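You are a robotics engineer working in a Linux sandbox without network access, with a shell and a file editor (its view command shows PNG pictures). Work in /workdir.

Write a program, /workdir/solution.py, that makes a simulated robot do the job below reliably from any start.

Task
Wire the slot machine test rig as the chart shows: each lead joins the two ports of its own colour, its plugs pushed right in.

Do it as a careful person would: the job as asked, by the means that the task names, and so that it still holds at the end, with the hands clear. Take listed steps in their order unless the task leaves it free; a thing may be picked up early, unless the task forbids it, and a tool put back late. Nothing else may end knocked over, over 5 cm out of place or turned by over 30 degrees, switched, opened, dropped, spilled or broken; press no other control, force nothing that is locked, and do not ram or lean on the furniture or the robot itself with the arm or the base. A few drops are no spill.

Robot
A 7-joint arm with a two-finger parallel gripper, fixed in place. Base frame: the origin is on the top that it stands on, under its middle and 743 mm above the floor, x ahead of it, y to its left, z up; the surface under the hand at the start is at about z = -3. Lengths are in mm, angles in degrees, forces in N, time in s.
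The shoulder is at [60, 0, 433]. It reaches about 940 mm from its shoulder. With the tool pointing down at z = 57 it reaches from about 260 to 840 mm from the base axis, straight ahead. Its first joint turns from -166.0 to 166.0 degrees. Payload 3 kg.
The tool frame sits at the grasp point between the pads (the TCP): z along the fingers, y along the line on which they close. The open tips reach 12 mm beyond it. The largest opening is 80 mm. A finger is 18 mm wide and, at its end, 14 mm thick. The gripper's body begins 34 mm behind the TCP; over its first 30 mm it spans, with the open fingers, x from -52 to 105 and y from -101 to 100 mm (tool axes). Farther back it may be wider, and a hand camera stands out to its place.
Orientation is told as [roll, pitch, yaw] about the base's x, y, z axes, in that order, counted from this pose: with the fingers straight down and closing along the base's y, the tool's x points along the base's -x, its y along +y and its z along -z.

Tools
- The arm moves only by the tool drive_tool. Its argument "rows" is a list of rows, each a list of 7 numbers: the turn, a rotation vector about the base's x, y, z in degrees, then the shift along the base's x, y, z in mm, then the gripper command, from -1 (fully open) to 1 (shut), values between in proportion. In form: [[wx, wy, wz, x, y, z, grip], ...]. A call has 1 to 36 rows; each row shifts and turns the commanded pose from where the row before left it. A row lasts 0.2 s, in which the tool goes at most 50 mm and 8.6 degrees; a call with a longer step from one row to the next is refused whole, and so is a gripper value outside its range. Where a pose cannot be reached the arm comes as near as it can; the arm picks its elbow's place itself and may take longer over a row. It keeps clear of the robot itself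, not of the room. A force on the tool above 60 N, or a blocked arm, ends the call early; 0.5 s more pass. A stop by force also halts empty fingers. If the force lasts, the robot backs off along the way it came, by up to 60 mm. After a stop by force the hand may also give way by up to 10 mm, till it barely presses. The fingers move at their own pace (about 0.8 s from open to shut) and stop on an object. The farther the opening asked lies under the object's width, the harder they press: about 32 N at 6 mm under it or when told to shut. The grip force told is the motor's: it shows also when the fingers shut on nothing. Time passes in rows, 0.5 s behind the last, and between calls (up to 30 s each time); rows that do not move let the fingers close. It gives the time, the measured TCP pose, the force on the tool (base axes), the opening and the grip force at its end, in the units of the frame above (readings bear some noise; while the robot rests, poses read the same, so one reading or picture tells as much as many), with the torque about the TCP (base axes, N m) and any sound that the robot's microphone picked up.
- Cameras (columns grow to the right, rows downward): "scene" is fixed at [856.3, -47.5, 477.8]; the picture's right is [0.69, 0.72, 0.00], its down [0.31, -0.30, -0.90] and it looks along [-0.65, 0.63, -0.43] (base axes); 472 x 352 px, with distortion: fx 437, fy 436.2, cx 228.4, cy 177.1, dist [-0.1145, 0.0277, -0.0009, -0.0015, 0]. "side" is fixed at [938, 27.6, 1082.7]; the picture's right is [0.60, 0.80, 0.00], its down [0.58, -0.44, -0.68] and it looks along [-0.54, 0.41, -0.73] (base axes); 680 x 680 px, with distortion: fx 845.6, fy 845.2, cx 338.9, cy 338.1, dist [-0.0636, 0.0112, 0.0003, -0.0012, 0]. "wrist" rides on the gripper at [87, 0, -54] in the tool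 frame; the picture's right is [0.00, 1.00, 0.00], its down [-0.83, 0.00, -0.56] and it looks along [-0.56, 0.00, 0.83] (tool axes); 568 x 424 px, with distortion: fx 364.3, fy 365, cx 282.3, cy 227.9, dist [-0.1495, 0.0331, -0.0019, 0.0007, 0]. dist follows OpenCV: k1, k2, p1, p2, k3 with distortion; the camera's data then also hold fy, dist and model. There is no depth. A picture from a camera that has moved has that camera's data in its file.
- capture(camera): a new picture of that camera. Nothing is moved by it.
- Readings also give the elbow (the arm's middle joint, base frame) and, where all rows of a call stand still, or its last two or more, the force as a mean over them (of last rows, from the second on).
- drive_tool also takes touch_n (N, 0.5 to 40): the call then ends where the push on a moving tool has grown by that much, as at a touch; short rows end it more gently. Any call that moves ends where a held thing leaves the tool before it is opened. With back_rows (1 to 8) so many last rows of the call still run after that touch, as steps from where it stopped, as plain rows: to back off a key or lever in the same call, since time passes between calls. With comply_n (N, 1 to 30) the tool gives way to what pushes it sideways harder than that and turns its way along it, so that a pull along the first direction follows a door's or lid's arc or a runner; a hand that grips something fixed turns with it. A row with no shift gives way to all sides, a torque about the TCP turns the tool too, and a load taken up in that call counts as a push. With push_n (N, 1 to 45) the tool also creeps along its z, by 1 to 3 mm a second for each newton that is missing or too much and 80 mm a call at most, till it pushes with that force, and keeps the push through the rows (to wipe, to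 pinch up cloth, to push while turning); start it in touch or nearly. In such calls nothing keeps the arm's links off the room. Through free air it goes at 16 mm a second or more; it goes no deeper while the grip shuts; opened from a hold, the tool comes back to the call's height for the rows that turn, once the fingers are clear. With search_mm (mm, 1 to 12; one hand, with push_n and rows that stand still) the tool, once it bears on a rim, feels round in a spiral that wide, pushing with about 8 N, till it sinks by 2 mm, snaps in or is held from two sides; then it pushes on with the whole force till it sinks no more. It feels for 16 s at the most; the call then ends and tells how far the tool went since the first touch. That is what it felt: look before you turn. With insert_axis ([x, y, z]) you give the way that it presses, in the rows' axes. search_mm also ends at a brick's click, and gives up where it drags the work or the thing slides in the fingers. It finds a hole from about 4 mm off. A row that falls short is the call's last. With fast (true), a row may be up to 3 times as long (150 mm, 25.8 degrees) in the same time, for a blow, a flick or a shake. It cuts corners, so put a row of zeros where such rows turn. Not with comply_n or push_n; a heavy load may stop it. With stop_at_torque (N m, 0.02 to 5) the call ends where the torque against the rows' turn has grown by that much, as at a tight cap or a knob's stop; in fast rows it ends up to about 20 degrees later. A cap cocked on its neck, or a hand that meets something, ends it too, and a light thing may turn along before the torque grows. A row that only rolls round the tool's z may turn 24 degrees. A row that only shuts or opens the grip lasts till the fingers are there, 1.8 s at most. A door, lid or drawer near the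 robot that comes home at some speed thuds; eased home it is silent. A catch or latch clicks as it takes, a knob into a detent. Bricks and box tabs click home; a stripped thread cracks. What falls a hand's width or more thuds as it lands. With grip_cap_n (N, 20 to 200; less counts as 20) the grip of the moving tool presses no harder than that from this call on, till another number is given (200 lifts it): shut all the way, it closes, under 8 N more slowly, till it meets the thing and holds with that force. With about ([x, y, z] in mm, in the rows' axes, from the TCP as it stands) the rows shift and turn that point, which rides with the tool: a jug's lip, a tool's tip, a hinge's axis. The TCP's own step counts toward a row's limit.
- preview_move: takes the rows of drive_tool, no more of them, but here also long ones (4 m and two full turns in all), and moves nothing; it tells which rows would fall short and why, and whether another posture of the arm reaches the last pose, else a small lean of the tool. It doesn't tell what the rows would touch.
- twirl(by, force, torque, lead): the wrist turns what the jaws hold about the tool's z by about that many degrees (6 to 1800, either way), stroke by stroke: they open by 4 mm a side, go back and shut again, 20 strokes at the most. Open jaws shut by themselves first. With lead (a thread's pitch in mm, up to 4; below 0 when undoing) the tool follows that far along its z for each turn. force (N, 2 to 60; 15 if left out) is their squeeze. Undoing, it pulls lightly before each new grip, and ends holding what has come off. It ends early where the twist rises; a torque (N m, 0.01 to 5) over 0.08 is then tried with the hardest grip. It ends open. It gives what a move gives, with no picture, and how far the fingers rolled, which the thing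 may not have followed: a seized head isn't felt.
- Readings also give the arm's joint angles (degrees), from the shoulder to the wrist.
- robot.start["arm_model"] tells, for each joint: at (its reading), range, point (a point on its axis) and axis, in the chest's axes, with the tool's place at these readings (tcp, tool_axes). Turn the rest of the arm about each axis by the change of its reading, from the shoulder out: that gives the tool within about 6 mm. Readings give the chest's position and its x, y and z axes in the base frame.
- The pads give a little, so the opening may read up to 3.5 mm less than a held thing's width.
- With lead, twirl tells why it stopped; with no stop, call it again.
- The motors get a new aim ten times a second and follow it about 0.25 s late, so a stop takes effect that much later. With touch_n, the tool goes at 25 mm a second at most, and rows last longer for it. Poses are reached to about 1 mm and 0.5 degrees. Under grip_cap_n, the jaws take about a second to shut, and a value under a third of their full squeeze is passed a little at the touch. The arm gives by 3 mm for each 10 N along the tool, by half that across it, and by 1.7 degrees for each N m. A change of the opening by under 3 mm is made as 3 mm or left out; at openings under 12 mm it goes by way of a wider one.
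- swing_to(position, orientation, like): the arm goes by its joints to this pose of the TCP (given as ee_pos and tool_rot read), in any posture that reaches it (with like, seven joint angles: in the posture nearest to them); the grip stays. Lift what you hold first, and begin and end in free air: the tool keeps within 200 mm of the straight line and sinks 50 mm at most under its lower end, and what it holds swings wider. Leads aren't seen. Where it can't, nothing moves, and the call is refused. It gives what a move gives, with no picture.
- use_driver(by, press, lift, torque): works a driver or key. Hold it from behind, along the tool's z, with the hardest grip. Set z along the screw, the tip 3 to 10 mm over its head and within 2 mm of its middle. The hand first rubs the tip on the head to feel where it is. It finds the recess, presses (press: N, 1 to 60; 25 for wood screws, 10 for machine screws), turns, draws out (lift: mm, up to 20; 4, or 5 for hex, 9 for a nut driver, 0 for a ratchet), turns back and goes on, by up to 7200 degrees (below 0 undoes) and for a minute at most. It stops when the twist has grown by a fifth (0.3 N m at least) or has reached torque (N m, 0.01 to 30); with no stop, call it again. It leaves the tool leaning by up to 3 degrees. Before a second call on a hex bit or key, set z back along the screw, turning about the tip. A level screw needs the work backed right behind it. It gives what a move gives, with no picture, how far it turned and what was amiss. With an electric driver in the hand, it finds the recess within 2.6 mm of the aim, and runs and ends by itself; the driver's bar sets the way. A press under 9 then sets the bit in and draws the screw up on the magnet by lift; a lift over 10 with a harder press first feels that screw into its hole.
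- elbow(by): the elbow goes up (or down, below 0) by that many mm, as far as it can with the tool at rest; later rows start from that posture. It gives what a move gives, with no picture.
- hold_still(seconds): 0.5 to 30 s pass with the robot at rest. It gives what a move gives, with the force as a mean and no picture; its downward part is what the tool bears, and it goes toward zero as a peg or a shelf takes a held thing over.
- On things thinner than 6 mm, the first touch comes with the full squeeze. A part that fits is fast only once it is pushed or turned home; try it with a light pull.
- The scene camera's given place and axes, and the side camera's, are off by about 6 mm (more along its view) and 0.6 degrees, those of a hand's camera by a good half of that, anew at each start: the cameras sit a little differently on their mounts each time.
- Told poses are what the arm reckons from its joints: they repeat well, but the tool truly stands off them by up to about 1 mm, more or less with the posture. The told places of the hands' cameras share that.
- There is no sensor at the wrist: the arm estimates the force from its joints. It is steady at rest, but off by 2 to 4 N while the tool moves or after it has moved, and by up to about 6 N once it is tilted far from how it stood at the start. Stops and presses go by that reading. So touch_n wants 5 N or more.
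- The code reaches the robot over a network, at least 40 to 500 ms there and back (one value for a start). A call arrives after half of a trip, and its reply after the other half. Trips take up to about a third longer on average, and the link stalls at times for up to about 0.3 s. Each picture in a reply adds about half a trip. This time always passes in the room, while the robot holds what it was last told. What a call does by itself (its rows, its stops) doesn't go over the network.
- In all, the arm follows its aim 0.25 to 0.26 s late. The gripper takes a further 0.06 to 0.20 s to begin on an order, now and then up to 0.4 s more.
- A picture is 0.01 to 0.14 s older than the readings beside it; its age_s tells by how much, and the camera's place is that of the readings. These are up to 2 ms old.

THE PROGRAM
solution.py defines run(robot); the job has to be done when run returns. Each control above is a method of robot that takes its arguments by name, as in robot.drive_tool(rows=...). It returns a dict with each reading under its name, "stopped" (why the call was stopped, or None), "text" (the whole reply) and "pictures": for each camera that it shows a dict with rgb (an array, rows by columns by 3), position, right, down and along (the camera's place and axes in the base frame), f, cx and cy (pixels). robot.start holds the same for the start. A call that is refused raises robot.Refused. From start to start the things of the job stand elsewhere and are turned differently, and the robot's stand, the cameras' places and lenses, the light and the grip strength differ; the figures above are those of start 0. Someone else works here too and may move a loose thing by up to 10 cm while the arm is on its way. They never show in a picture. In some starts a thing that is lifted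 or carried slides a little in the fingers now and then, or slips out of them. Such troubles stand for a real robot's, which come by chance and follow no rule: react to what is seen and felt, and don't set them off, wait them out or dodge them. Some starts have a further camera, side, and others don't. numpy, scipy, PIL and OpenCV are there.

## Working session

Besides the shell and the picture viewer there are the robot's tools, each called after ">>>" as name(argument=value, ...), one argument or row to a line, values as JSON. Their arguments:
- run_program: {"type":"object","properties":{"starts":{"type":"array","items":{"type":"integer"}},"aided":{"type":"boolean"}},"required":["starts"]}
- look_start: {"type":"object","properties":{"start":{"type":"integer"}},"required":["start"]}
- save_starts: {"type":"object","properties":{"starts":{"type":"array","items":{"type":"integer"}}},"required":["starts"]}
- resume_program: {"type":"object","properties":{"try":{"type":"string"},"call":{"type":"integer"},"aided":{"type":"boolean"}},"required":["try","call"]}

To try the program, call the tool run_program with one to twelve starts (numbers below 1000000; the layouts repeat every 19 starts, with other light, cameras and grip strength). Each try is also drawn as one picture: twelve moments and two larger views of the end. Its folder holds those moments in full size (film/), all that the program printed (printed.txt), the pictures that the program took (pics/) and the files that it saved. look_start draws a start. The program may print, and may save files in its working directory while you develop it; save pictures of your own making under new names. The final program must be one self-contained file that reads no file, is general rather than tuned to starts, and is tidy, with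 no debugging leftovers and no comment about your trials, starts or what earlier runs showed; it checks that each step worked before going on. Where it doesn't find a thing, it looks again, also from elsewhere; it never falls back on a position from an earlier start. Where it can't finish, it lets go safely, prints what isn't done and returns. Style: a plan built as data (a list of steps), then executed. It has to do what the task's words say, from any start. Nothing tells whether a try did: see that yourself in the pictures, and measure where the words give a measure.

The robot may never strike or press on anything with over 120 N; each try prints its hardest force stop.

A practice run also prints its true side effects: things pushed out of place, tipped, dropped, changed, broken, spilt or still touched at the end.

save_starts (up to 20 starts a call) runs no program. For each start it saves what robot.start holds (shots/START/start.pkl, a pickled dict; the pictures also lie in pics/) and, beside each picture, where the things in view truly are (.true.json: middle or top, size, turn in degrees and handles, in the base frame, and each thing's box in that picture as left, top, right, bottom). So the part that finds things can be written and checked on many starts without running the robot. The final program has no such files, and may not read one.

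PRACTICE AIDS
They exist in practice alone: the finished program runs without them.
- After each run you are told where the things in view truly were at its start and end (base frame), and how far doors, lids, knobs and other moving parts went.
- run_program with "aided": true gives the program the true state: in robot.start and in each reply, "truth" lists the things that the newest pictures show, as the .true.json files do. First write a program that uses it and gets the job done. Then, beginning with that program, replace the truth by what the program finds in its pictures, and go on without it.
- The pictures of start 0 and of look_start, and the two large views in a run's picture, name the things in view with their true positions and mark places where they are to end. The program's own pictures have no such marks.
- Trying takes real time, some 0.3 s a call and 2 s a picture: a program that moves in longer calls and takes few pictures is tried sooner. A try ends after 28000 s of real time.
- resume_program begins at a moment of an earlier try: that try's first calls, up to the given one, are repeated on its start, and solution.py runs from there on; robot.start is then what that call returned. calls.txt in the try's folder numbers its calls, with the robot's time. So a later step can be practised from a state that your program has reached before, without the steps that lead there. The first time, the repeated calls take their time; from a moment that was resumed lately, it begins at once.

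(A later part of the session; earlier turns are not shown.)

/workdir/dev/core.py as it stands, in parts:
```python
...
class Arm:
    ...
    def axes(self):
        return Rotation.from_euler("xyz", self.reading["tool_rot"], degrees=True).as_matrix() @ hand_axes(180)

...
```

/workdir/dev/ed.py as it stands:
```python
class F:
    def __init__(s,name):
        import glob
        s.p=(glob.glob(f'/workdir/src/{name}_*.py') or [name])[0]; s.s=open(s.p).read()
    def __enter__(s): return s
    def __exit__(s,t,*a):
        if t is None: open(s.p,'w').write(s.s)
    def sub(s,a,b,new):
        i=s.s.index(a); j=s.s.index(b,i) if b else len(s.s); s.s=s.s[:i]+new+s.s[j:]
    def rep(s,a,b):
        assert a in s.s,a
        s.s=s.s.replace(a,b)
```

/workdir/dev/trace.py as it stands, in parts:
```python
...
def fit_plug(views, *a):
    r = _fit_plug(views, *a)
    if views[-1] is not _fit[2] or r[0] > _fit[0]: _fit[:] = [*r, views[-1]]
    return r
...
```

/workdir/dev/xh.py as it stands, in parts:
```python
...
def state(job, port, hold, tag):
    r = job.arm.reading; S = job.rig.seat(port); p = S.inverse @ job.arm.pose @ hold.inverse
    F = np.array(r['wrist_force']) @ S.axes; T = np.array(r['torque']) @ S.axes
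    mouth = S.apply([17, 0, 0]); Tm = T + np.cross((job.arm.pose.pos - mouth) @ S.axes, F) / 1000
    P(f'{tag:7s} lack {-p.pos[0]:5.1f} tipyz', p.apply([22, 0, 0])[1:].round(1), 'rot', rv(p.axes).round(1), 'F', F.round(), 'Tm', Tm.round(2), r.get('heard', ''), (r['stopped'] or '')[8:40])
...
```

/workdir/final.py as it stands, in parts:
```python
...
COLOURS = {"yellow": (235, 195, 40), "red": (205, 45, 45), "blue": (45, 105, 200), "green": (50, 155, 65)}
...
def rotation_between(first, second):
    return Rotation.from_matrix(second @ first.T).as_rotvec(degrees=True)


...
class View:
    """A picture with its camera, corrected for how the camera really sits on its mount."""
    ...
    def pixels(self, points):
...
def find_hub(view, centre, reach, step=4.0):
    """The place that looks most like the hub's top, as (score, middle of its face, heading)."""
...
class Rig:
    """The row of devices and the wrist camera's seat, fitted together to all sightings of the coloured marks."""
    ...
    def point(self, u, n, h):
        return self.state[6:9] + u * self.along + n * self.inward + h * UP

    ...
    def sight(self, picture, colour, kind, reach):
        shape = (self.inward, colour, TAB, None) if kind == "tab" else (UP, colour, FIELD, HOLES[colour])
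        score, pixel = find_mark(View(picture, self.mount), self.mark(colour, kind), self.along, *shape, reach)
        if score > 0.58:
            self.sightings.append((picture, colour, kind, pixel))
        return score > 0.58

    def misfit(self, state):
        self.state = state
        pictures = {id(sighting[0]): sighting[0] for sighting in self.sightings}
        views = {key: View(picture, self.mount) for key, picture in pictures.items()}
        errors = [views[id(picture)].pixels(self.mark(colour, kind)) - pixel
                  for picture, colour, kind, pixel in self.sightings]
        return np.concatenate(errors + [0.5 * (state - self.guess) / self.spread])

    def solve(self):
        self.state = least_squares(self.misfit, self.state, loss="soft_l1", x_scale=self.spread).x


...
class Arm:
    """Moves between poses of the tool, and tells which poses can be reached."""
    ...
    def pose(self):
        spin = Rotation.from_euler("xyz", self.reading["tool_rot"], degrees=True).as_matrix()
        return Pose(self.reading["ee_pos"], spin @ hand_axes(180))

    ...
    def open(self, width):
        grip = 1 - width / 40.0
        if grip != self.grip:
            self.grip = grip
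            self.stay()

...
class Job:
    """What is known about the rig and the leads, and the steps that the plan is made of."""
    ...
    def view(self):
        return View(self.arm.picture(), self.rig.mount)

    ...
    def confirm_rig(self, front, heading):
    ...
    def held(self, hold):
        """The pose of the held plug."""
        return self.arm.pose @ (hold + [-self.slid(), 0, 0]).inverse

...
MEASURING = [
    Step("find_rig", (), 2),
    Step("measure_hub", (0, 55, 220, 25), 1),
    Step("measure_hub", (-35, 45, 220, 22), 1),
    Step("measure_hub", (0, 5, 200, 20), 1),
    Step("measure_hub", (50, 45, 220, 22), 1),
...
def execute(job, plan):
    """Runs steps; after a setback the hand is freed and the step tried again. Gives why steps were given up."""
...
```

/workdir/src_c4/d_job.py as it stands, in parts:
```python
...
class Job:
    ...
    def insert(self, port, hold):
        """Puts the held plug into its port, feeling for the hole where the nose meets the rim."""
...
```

View /tmp/a.png

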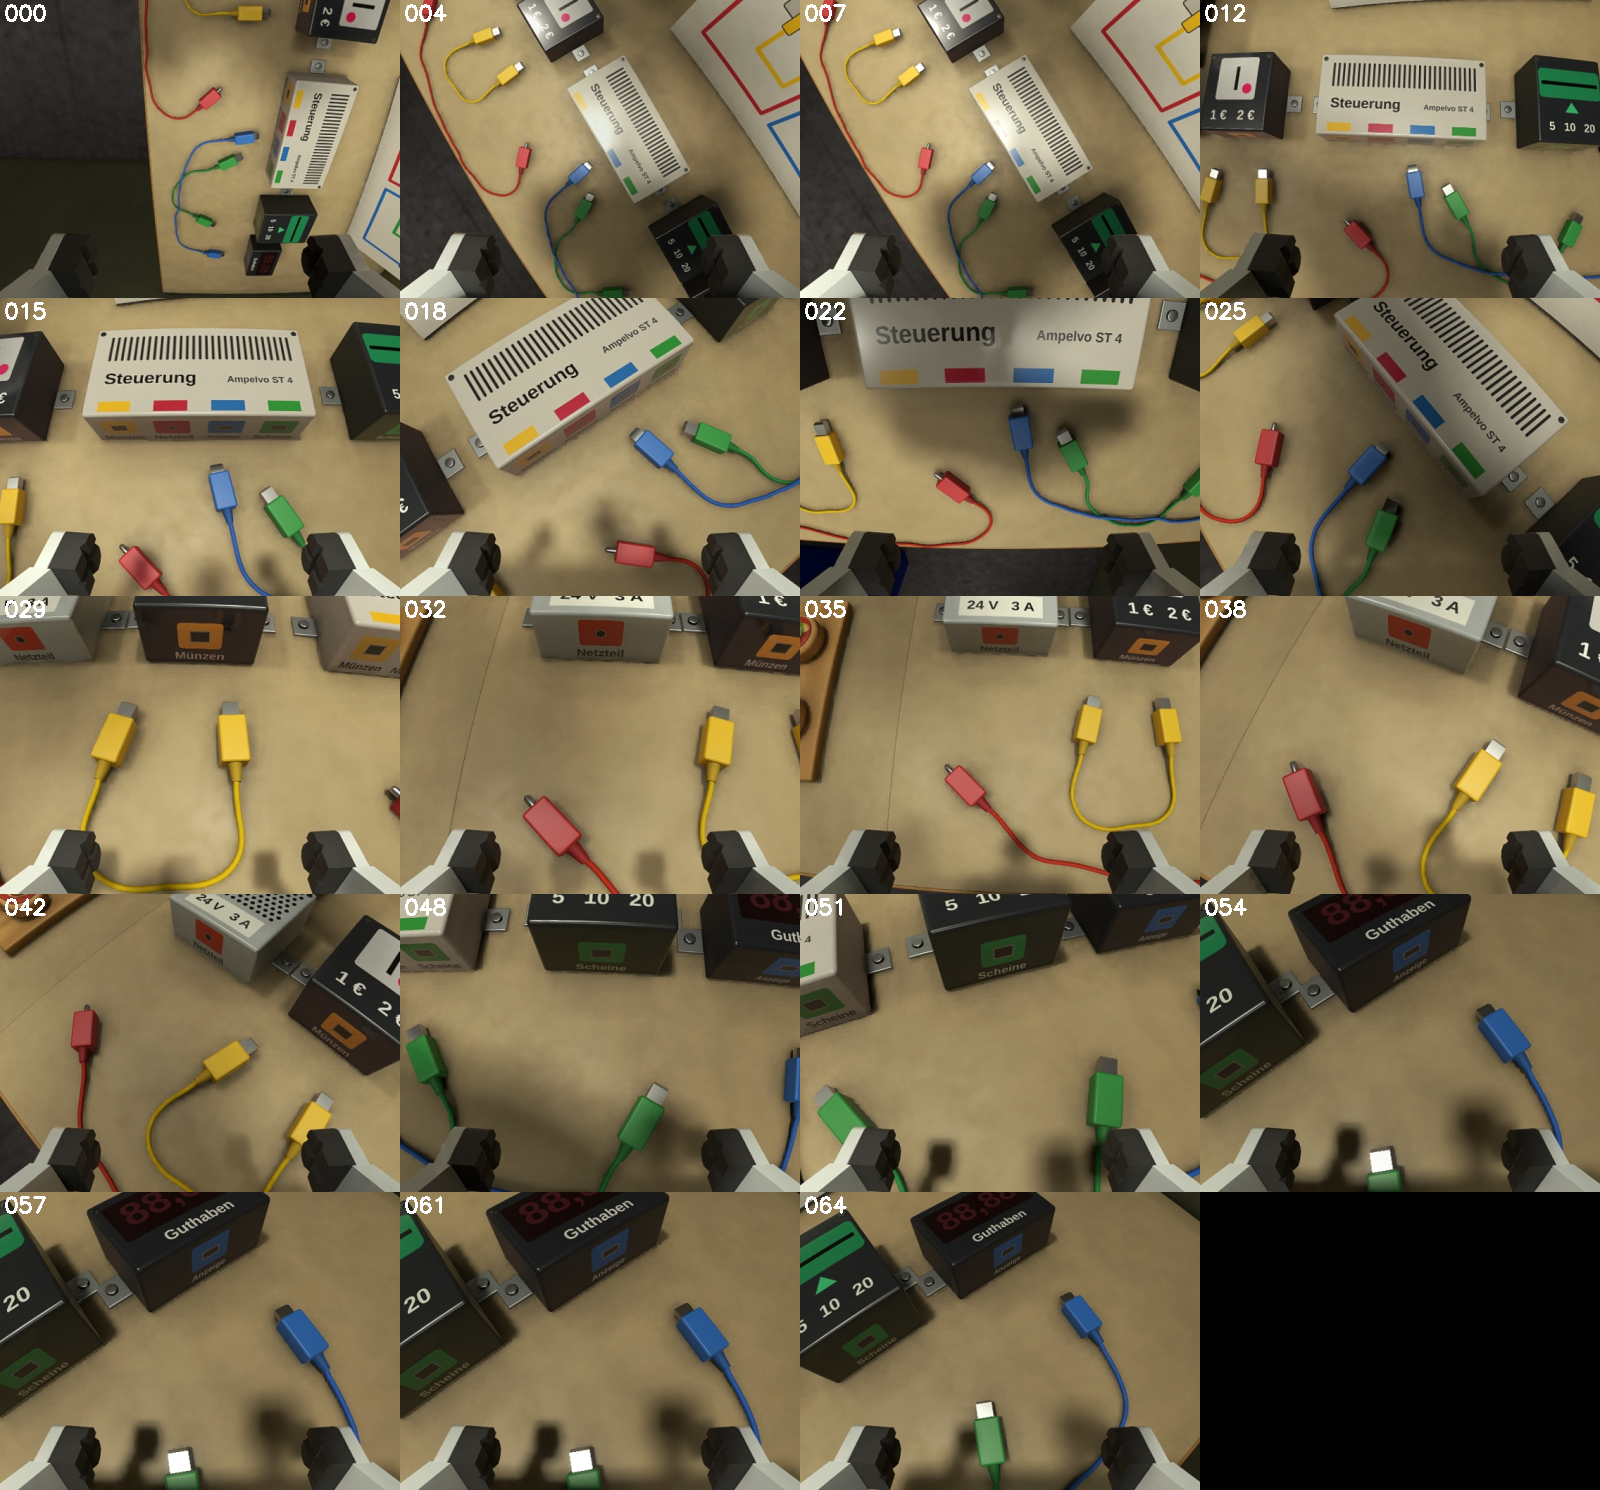

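```bash
cd /workdir && cat runs/064_start570015/pics/012_wrist.json; cat build.sh; cat > dev/replay.py <<'E'
import sys,json,glob,os
sys.path.insert(0,'/workdir')
import final
from final import *
np.set_printoptions(precision=2,suppress=True,linewidth=200)
def load(run,k,cam='wrist'):
    p=json.load(open(f'/workdir/runs/{run}/pics/{k:03d}_{cam}.json'))
    p['rgb']=cv2.imread(f'/workdir/runs/{run}/pics/{k:03d}_{cam}.png')[...,::-1].copy()
    return p
if __name__=='__main__':
    run='064_start570015'
    fm=final.find_mark
    def spy(*a,**k):
        s,px=fm(*a,**k); print('    ',a[4],'hole' if a[6] else 'tab',round(s,2),px-a[0].pixels(a[1])); return s,px
    final.find_mark=spy
    for k in (4,7):
        hit=find_hub(View(load(run,k)),np.array([430,-200,0]),400); print(k,hit)
    rig=Rig(*hit[1:]); pic=load(run,12)
    hit=find_hub(View(pic),rig.point(0,50,0),220,2.0); print(hit)
    rig=Rig(*hit[1:])
    for c in COLOURS: rig.sight(pic,c,'tab',(16,12))
    rig.solve(); print(rig.state)
    for k,lean in ((15,55),(18,45),(22,5),(25,45)):
        pic=load(run,k); print(k)
        for c in COLOURS:
            rig.sight(pic,c,'tab',(12,8))
            if lean>30: rig.sight(pic,c,'hub',(12,8))
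        rig.solve(); print(rig.state, np.abs(rig.misfit(rig.state)[:-18]).max())
    for c,ks in (('yellow',[29]),('red',[32,35,38,42]),('green',[48,51]),('blue',[54,57,61,64])):
        for k,reach in zip(ks,((14,10),(25,14),(40,14),(40,14))):
            print(k)
            if rig.sight(load(run,k),c,'unit',reach): rig.solve(); print(rig.state); break
E
python3 dev/replay.py
```

```text
{"position": [428.5, -294.4, 339.6], "right": [1.0, 0.0004, 0.0022], "down": [0.0006, -0.9943, -0.106], "along": [0.0021, 0.106, -0.9943], "f": 364.3, "cx": 282.3, "cy": 227.9, "fy": 365.0, "dist": [-0.1495, 0.0331, -0.0019, 0.0007, 0], "model": "radial", "age_s": 0.105}#!/bin/sh
cd /workdir && cat src/[a-e]_*.py > final.py && if [ "$1" = final ]; then cp final.py solution.py; else cat final.py dev/trace.py > solution.py; fi && python3 -m py_compile solution.py
4 (0.3674086034297943, array([ 426., -238.,    0.]), 90.0)
7 (0.40997564792633057, array([ 426., -238.,    0.]), 90.0)
(0.7955575585365295, array([ 431.56, -237.51,    0.  ]), 446.0)
     yellow tab 0.96 [-1.32  1.3 ]
     red tab 0.97 [-0.78 -0.49]
     blue tab 0.96 [-0.23 -2.21]
     green tab 0.97 [-0.14 -3.91]
[   0.      0.03    0.16    0.     -0.03   -0.01  431.51 -236.85    1.5   447.72    0.      0.      0.      0.      0.      0.      0.      0.  ]
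15
     yellow tab 0.97 [0.09 2.8 ]
     yellow hole 0.9 [-0.12  2.39]
     red tab 0.99 [0.51 2.83]
     red hole 0.94 [0.28 2.5 ]
     blue tab 0.98 [0.64 2.65]
     blue hole 0.9 [0.37 2.7 ]
     green tab 0.98 [0.43 2.79]
     green hole 0.91 [0.31 2.6 ]
[  -0.83   -0.5     5.36    0.23   -0.16    0.05  431.36 -236.94   -3.99  447.79    0.      0.      0.      0.      0.      0.      0.      0.  ] 0.2211073402864372
18
     yellow tab 0.98 [ 3.97 -0.96]
     yellow hole 0.86 [ 3.63 -0.86]
     red tab 0.99 [ 4.02 -0.98]
     red hole 0.92 [ 3.61 -0.89]
     blue tab 0.98 [ 3.84 -0.87]
     blue hole 0.85 [ 3.54 -0.72]
     green tab 0.98 [ 3.51 -0.72]
     green hole 0.85 [ 3.32 -0.76]
[  -0.34    2.64    4.86    0.39   -0.06    0.09  431.29 -240.76   -4.57  447.81    0.      0.      0.      0.      0.      0.      0.      0.  ] 0.3500722403957184
22
     yellow tab 0.96 [ 2.88 -3.99]
     red tab 0.98 [ 3.35 -5.19]
     blue tab 0.98 [ 4.37 -5.71]
     green tab 0.99 [ 5.03 -6.34]
[  -0.09    3.23    8.17    0.02   -0.24    2.63  431.38 -239.05   -7.    450.67    0.      0.      0.      0.      0.      0.      0.      0.  ] 1.107394237325309
25
     yellow tab 0.97 [-0.15  0.26]
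     yellow hole 0.77 [0.01 0.04]
     red tab 0.99 [-0.59  0.23]
     red hole 0.9 [-0.42 -0.03]
     blue tab 0.98 [-1.07  0.16]
     blue hole 0.84 [-0.92  0.13]
     green tab 0.99 [-1.52  0.21]
     green hole 0.84 [-1.27  0.07]
[   0.49    3.3     8.06    0.07   -0.14    2.6   431.49 -239.32   -7.2   450.55    0.      0.      0.      0.      0.      0.      0.      0.  ] 1.5501905124596078
29
     yellow hole 0.93 [ -3.19 -11.97]
[  -0.06    3.35    8.07    0.06   -0.22    2.26  431.47 -239.32   -7.19  450.2    -1.7     6.83    0.      0.      0.      0.      0.      0.  ]
32
     red hole 0.0 [0. 0.]
35
     red hole 0.0 [0. 0.]
38
     red hole 0.0 [0. 0.]
42
     red hole 0.0 [0. 0.]
48
     green hole 0.0 [0. 0.]
51
     green hole 0.77 [ 3.11 11.45]
[  -0.6     3.35    8.08    0.06   -0.29    1.94  431.45 -239.31   -7.21  449.87   -1.54    5.68   -0.     -0.      0.     -0.     -0.77   -6.35]
54
     blue hole 0.27 [11.   -7.35]
57
     blue hole 0.0 [0. 0.]
61
     blue hole 0.0 [0. 0.]
64
     blue hole 0.0 [0. 0.]
```

```bash
cd /workdir && for k in 012 015 018 022 025 029; do cat runs/064_start570015/pics/${k}_wrist.json | sed 's/"f".*"age/age/'; echo; done; sed -n 1,30p runs/064_start570015/calls.txt | tr '\n' ';'; cat > /tmp/r2.py <<'E'
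import sys; sys.path.insert(0,'/workdir/dev')
from replay import *
run='064_start570015'
rig=Rig(np.array([431.5,-237.5,0]),86.); 
pics={k:load(run,k) for k in (12,15,18,22,25,29,32,48,54)}
for c in COLOURS: rig.sight(pics[12],c,'tab',(16,12))
rig.solve()
for k in (15,18,25):
    for c in COLOURS:
        rig.sight(pics[k],c,'tab',(12,8)); rig.sight(pics[k],c,'hub',(12,8))
    rig.solve(); print(rig.state[:10])
for c,k in (('yellow',29),('red',32),('green',48),('blue',54)):
    print(rig.sight(pics[k],c,'unit',(14,10))); rig.solve()
print(rig.state); print(rig.misfit(rig.state)[:-18])
n=len(rig.sightings)
for c in COLOURS: rig.sight(pics[22],c,'tab',(12,8))
print(rig.misfit(rig.state)[2*n:-18])
for k in (73,80,130,185,235):
    n=len(rig.sightings)
    for c in COLOURS: rig.sight(load(run,k),c,'tab',(12,8))
    print(k,rig.misfit(rig.state)[2*n:-18])
E
python3 /tmp/r2.py
```

```text
{"position": [428.5, -294.4, 339.6], "right": [1.0, 0.0004, 0.0022], "down": [0.0006, -0.9943, -0.106], "along": [0.0021, 0.106, -0.9943], age_s": 0.105}
{"position": [427.9, -344.5, 235.9], "right": [0.9991, -0.0418, -0.0038], "down": [-0.0406, -0.9362, -0.3491], "along": [0.011, 0.3489, -0.937], age_s": 0.117}
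{"position": [378.7, -304.3, 243.0], "right": [0.7948, -0.6069, 0.0003], "down": [-0.5956, -0.7803, -0.1907], "along": [0.116, 0.1514, -0.9816], age_s": 0.137}
{"position": [435.8, -187.4, 232.5], "right": [0.9995, -0.0308, -0.0038], "down": [-0.0251, -0.8716, 0.4897], "along": [-0.0184, -0.4894, -0.8719], age_s": 0.116}
{"position": [497.2, -291.9, 239.1], "right": [0.6332, 0.774, -0.0038], "down": [0.7597, -0.6224, -0.1884], "along": [-0.1482, 0.1164, -0.9821], age_s": 0.122}
{"position": [227.5, -376.8, 168.4], "right": [1.0, 0.0025, -0.002], "down": [0.0016, -0.9348, -0.355], "along": [-0.0027, 0.355, -0.9348], age_s": 0.136}
1 3.9 s preview_move;2 6.4 s drive_tool;3 6.5 s capture;4 7.0 s preview_move;5 8.0 s drive_tool;6 8.0 s capture;7 11.1 s drive_tool;8 11.1 s preview_move;9 12.3 s drive_tool;10 12.3 s capture;11 13.0 s preview_move;12 14.2 s drive_tool;13 14.3 s capture;14 14.5 s preview_move;15 16.4 s drive_tool;16 16.5 s capture;17 16.7 s preview_move;18 19.5 s drive_tool;19 19.6 s capture;20 19.9 s preview_move;21 23.3 s drive_tool;22 23.3 s capture;23 23.6 s preview_move;24 25.9 s drive_tool;25 26.0 s capture;26 26.3 s preview_move;27 27.6 s drive_tool;28 27.7 s capture;29 27.8 s preview_move;30 28.8 s drive_tool;[  -0.83   -0.51    5.37    0.23   -0.16    0.05  431.36 -236.93   -3.99   87.79]
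[  -0.34    2.64    4.86    0.39   -0.06    0.09  431.29 -240.76   -4.58   87.81]
[  -0.41    2.65    6.65    0.15   -0.18    1.6   431.28 -239.28   -5.85   89.45]
True
True
True
True
[  -1.93    2.53    6.45    0.15   -0.38    0.65  431.21 -239.25   -5.61   88.46   -0.5     0.79    0.08    1.45    0.36   -2.32    0.75   -1.34]
[ 0.17 -0.04  0.17  0.01 -0.07 -0.04 -0.07 -0.09  0.51 -0.37  0.51  0.01  0.77 -0.22  0.65 -0.01  0.9   0.11  0.75 -0.15  0.91  0.08  0.63 -0.01 -0.2   0.07 -0.33  0.13 -0.2   0.12 -0.31  0.14 -0.31
  0.21 -0.5   0.1  -0.52  0.39 -0.73  0.39 -0.38 -0.31 -0.34 -0.13 -0.34 -0.22 -0.24 -0.01 -0.23 -0.07 -0.08 -0.06 -0.12  0.08 -0.18 -0.05 -0.    0.02 -0.    0.04  0.   -0.03 -0.02 -0.04]
[-1.95  1.32 -1.77  2.49 -2.17  3.06 -2.41  3.8 ]
73 [-0.15 -0.31 -0.04 -0.19 -0.05 -0.1   0.01  0.01]
80 [-0.83 -1.15 -0.46 -1.06 -0.27 -0.93 -0.12 -0.79]
130 [-2.62 -0.66 -2.02 -0.95 -1.87 -0.94]
185 [-0.72  0.84 -0.27  0.72 -0.89  0.95]
235 [ 1.77 -0.19  1.37 -0.51  0.91 -0.58]
```

```bash
cd /workdir && cp solution.py /tmp/solution_064.py && cat final.py > solution.py && cat >> solution.py <<'E'


def run(robot):
    np.set_printoptions(precision=2, suppress=True, linewidth=200)
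    def picture(self, camera="wrist"):
        before = self.pose
        a = robot.capture(camera=camera)["pictures"][camera]
        self.reading = robot.hold_still(seconds=0.5)
        b = robot.capture(camera=camera)["pictures"][camera]
        ga, gb = (cv2.cvtColor(np.ascontiguousarray(p["rgb"]), cv2.COLOR_RGB2GRAY) for p in (a, b))
        pts = cv2.goodFeaturesToTrack(ga[:300], 60, 0.05, 12)
        new, ok, _ = cv2.calcOpticalFlowPyrLK(ga, gb, pts, None)
        d = np.linalg.norm((new - pts)[ok > 0], axis=-1)
        va, vb = View(a), View(b)
        print("age", a["age_s"], "px", round(float(np.median(d)), 2), "told", vb.eye - va.eye, rotation_between(va.axes.T, vb.axes.T),
              "tool", round(float(np.linalg.norm(self.pose.pos - before.pos)), 2))
        return b
    Arm.picture = picture
    job = Job(robot)
    execute(job, MEASURING)
    print(job.rig.state, np.abs(job.rig.misfit(job.rig.state)[:-18]).max())
    print(sorted(job.arm.reading))
E
```

```text
(no output)
```

>>> run_program(
  starts=[570015],
)

```text
start 570015: the program ran to its end; ended at 46 s after 56 calls; force stops 0; side effects: none; picture: runs/065_start570015/film.png
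truly, at the start (base frame, mm): red lead middle [264.0, -433.0, -4.0]; red plug middle [379.0, -358.0, 0.0], turned 44.0 degrees; red plug middle [59.0, -362.0, 0.0], turned 46.0 degrees; yellow lead middle [203.0, -375.0, -4.0]; yellow plug middle [249.0, -304.0, 0.0], turned 2.0 degrees; yellow plug middle [169.0, -304.0, 0.0], turned -16.0 degrees; green lead middle [578.0, -402.0, -4.0]; green plug middle [504.0, -319.0, 0.0], turned 30.0 degrees; green plug middle [665.0, -361.0, 0.0], turned -30.0 degrees; blue lead middle [617.0, -400.0, -3.0]; blue plug middle [451.0, -295.0, 0.0], turned 10.0 degrees; blue plug middle [791.0, -335.0, 0.0], turned -10.0 degrees
truly, at the end (base frame, mm): red lead middle [264.0, -433.0, -4.0]; red plug middle [379.0, -358.0, 0.0], turned 44.0 degrees; red plug middle [59.0, -362.0, 0.0], turned 46.0 degrees; yellow lead middle [203.0, -375.0, -4.0]; yellow plug middle [249.0, -304.0, 0.0], turned 2.0 degrees; yellow plug middle [169.0, -304.0, 0.0], turned -16.0 degrees; green lead middle [578.0, -402.0, -4.0]; green plug middle [504.0, -319.0, 0.0], turned 30.0 degrees; green plug middle [665.0, -361.0, 0.0], turned -30.0 degrees; blue lead middle [617.0, -400.0, -3.0]; blue plug middle [451.0, -295.0, 0.0], turned 10.0 degrees; blue plug middle [791.0, -335.0, 0.0], turned -10.0 degrees
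truly, parts that move: white pizza box inner wall turns from 90 (shut) to 0 (open) degrees: 0 at the start, 0 to 0 on the way, 0 at the end
age 0.13 px 0.66 told [-0.5 -0.4  0. ] [ 0.06 -0.11  0.03] tool 0.5
age 0.111 px 0.24 told [0.  0.1 0. ] [-0.   -0.01  0.04] tool 0.14
age 0.133 px 0.98 told [-0.3  1.   0.5] [-0.09  0.03 -0.06] tool 1.3
age 0.112 px 1.89 told [0.1 0.2 0. ] [-0.13 -0.02 -0.07] tool 1.22
age 0.12 px 0.58 told [ 0.2  0.  -0.2] [0.04 0.03 0.09] tool 0.3
age 0.107 px 0.83 told [-0.1 -0.2 -0.2] [ 0.08 -0.   -0.06] tool 0.46
age 0.13 px 0.79 told [0.  0.1 0.2] [-0.05 -0.03 -0.09] tool 0.17
age 0.116 px 1.6 told [ 0.4  0.4 -0.1] [-0.08  0.06  0.19] tool 0.0
age 0.12 px 1.34 told [ 0.5 -0.3  0.4] [-0.02  0.1   0.07] tool 0.63
age 0.128 px 0.4 told [ 0.  -0.9  0.7] [ 0.01 -0.17 -0.09] tool 0.83
age 0.139 px 1.32 told [ 0.2  0.5 -0.1] [-0.02  0.01  0.13] tool 0.41
[  -2.45    3.62    7.86    0.06   -0.35    0.13  431.41 -240.06   -7.02  447.98   -0.01   -0.57   -0.28   -0.98   -0.3     0.95    0.43    0.91] 0.46058829001432855
['chest axes', 'chest position', 'clock', 'ee_pos', 'elbow', 'gripper_force', 'gripper_width', 'joint angles', 'mean force', 'pictures', 'stopped', 'text', 'tool_rot', 'torque', 'wrist_force']
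```

```bash
cd /workdir && PYTHONPATH=dev python3 - <<'E'
from ed import F
with F('c') as f:
    f.rep('''    def picture(self, camera="wrist"):
        return self.robot.capture(camera=camera)["pictures"][camera]
''','''    def picture(self):
        """A picture is older than its readings, so the arm comes to rest first."""
        self.reading = self.robot.hold_still(seconds=0.5)
        return self.robot.capture(camera="wrist")["pictures"]["wrist"]
''')
with F('d') as f:
    f.rep('''            expected = self.held(hold)
            score, pose = fit_plug([self.view()], port[0], expected, grasp.freedom)
''','''            view, expected = self.view(), self.held(hold)
            score, pose = fit_plug([view], port[0], expected, grasp.freedom)
''')
    f.rep('''            if score > 0.4 and self.confirm_rig(front, heading):
''','''            if (score > 0.4 or np.linalg.norm(front - spot) < 50) and self.confirm_rig(front, heading):
''')
E
grep -n "picture(" src/*.py dev/trace.py; cat dev/trace.py; ./build.sh
```

```text
src/c_arm.py:159:    def picture(self):
src/d_job.py:58:        return View(self.arm.picture(), self.rig.mount)
src/d_job.py:73:                return self.arm.picture()
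src/d_job.py:97:            score, front, heading = find_hub(View(arm.picture()), base + radius * flat(last), 400)


import sys, pickle as _pk, time as _time, traceback as _tb
_say = open("say.txt", "w"); _depth = [0]; _J = [None]
def _fmt(x):
    j = _J[0]
    if isinstance(x, Pose):
        if j is not None and j.rig is not None and np.linalg.norm(x.pos) > 100:
            l = j.rig.frame.inverse @ x
            return "P(%.1f %.1f %.1f h%.0f)" % (*l.pos, wrap(l.heading - 90))
        return "p(%.1f %.1f %.1f)" % tuple(x.pos)
    if isinstance(x, Grasp): return "G" + str(tuple(x))
    if isinstance(x, RearGrasp): return "R" + str(tuple(x))
    if isinstance(x, Plug): return x.colour + _fmt(x.pose)
    if isinstance(x, (list, tuple)):
        return "[" + " ".join(_fmt(y) for y in x[:8]) + "]"
    if isinstance(x, (float, np.floating)): return "%.2f" % x
    if isinstance(x, np.ndarray): return str(x.round(1)) if x.size < 8 else "arr"
    if isinstance(x, (Overview, View, dict)): return type(x).__name__
    return str(x)
def _note(*a): print("  " * _depth[0] + " ".join(map(str, a)), file=_say, flush=True)
class _Rec:
    def __init__(s, robot):
        s._r = robot; s.start = robot.start; s.Refused = robot.Refused; s.log = [("start", {}, robot.start)]; s.prev = 0; s.line = []
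    def __getattr__(s, name):
        f = getattr(s._r, name)
        def call(**kw):
            r = f(**kw); s.log.append((name, kw, r)); j = _J[0]; n = len(s.log) - 1
            if name == "drive_tool":
                odd = {k: v for k, v in r.items() if k.startswith(("out of", "heard", "the tool went", "the fore", "the upper", "the hand"))}
                if sys._getframe(2).f_code.co_name == "strain" and not r["stopped"]:
                    L = sys._getframe(3).f_locals; j.arm.reading = r
                    s.line.append("%.0f:%.1f%s" % (-np.array(r["wrist_force"]) @ j.rig.inward, j.lack(L["port"], L["hold"]), r["heard"] if "heard" in r else ""))
                elif j.rig is not None and (r["stopped"] or odd):
                    f_ = np.array(r["wrist_force"]) @ j.rig.frame.axes
                    _note("#%d t%.0f" % (n, r["clock"]), j.rig.local(r["ee_pos"]).round(1), "F", f_.round(0), "w", r["gripper_width"], {k: v for k, v in kw.items() if k not in ("rows", "insert_axis", "grip_cap_n")}, ("TOUCH" if "as much as was asked" in (r["stopped"] or "") else (r["stopped"] or "")[8:75]), odd or "")
            if name == "capture": s.lastpic = n
            if name == "preview_move" and "would fall short" in r: _note("#%d preview" % n, r["would fall short"][:90])
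            if name == "capture": s.lastpic = n
            return r
        return call
def _rv(m): return Rotation.from_matrix(m).as_rotvec(degrees=True)
def _true(job, e):
    T = [t for t in job.robot.log[job.robot.lastpic][2].get("truth", []) if "plug" in t["name"]]
    if not T: return ""
    t = min(T, key=lambda t: np.linalg.norm(t["centre"] - e.pos))
    return "true%s p%d y%d" % ((e.inverse.apply(t["centre"]) + [1.4, 0, 0]).round(1), 90 - t["tilt"], round(wrap(t["yaw"] + 90 - e.heading)))
def _wrap(cls, name):
    f = getattr(cls, name, None)
    if f is None: return
    def g(self, *a, **k):
        if cls is Job: _J[0] = self
        loud = name in ("find_rig", "pick", "lay", "recover", "connect", "withdraw", "tug", "make_room", "topple", "haul") or (name == "take" and sys._getframe(1).f_code.co_name != "pick")
        if loud: _note(name, *map(_fmt, a))
        _depth[0] += 1; pic = getattr(self.robot, "lastpic", 0)
        try: r = f(self, *a, **k)
        except Exception as e:
            if not hasattr(e, "told"): _note("!!", name, "#%d" % (len(self.robot.log) - 1), str(e)[:100], "w", self.arm.width, "s%.2f" % _fit[0])
            e.told = 1; raise
        finally: _depth[0] -= 1
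        if name == "check_hold":
            d = a[1] @ r.inverse; rd = self.robot.log[self.robot.lastpic - 1][2]
            _note("hold #%d" % self.robot.lastpic, d.pos.round(1), "w", self.arm.width, "s%.2f" % _fit[0], *([_rv(d.axes).round(1), "w0", self.width, _true(self, self.arm.pose @ a[1].inverse)] if self.grasp.taper else []))
        elif name == "overlook": _note("overlook #%d" % self.robot.lastpic, *[_fmt(p) for v in r.plugs.values() for p in v])
        elif name == "shed": _note("shed #%d s%.2f" % (self.robot.lastpic, _fit[0]))
        elif name == "pull": _note("out", self.width, self.arm.width)
        elif name in ("push", "ease"): _note(name, *self.robot.line, "=", _fmt(r)); self.robot.line = []
        elif name == "pick": _note("ref x%.1f s%.2f" % (r.pos[0] - a[1].along, _fit[0]))
        elif name == "inspect":
            S = self.rig.seat(a[0])
            if pic != self.robot.lastpic: _note("inspect #%d" % self.robot.lastpic, "%.2f" % _fit[0], _fmt(S.inverse @ _fit[1]), *([] if a[0] in self.home else [_rv((S.inverse @ _fit[1]).axes).round(), r and "out", _true(self, S)]))
        elif name in ("plan_shift", "port_order"): _note("=", name, _fmt(r))
        return r
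    setattr(cls, name, g)
for _n in "find_rig overlook locate plan_shift pick lay check_hold enter ease push pull inspect recover connect withdraw regrip take port_order tug make_room topple haul shed".split(): _wrap(Job, _n)
_fit = [0, None, None]; _fit_plug = fit_plug
def fit_plug(views, *a):
    r = _fit_plug(views, *a)
    if views[-1] is not _fit[2] or r[0] > _fit[0]: _fit[:] = [*r, views[-1]]
    return r
_run = run
def run(robot):
    r = _Rec(robot); t0 = _time.process_time()
    try: _run(r)
    except Exception: _note(_tb.format_exc()); print("CRASH", _tb.format_exc()[-300:])
    finally:
        _note("cpu %.0f" % (_time.process_time() - t0), "grip", max(x[2].get("gripper_force", 0) for x in r.log))
        _pk.dump((r.log, _J[0].rig.state if _J[0] and _J[0].rig else None), open("log.pkl", "wb"))
```

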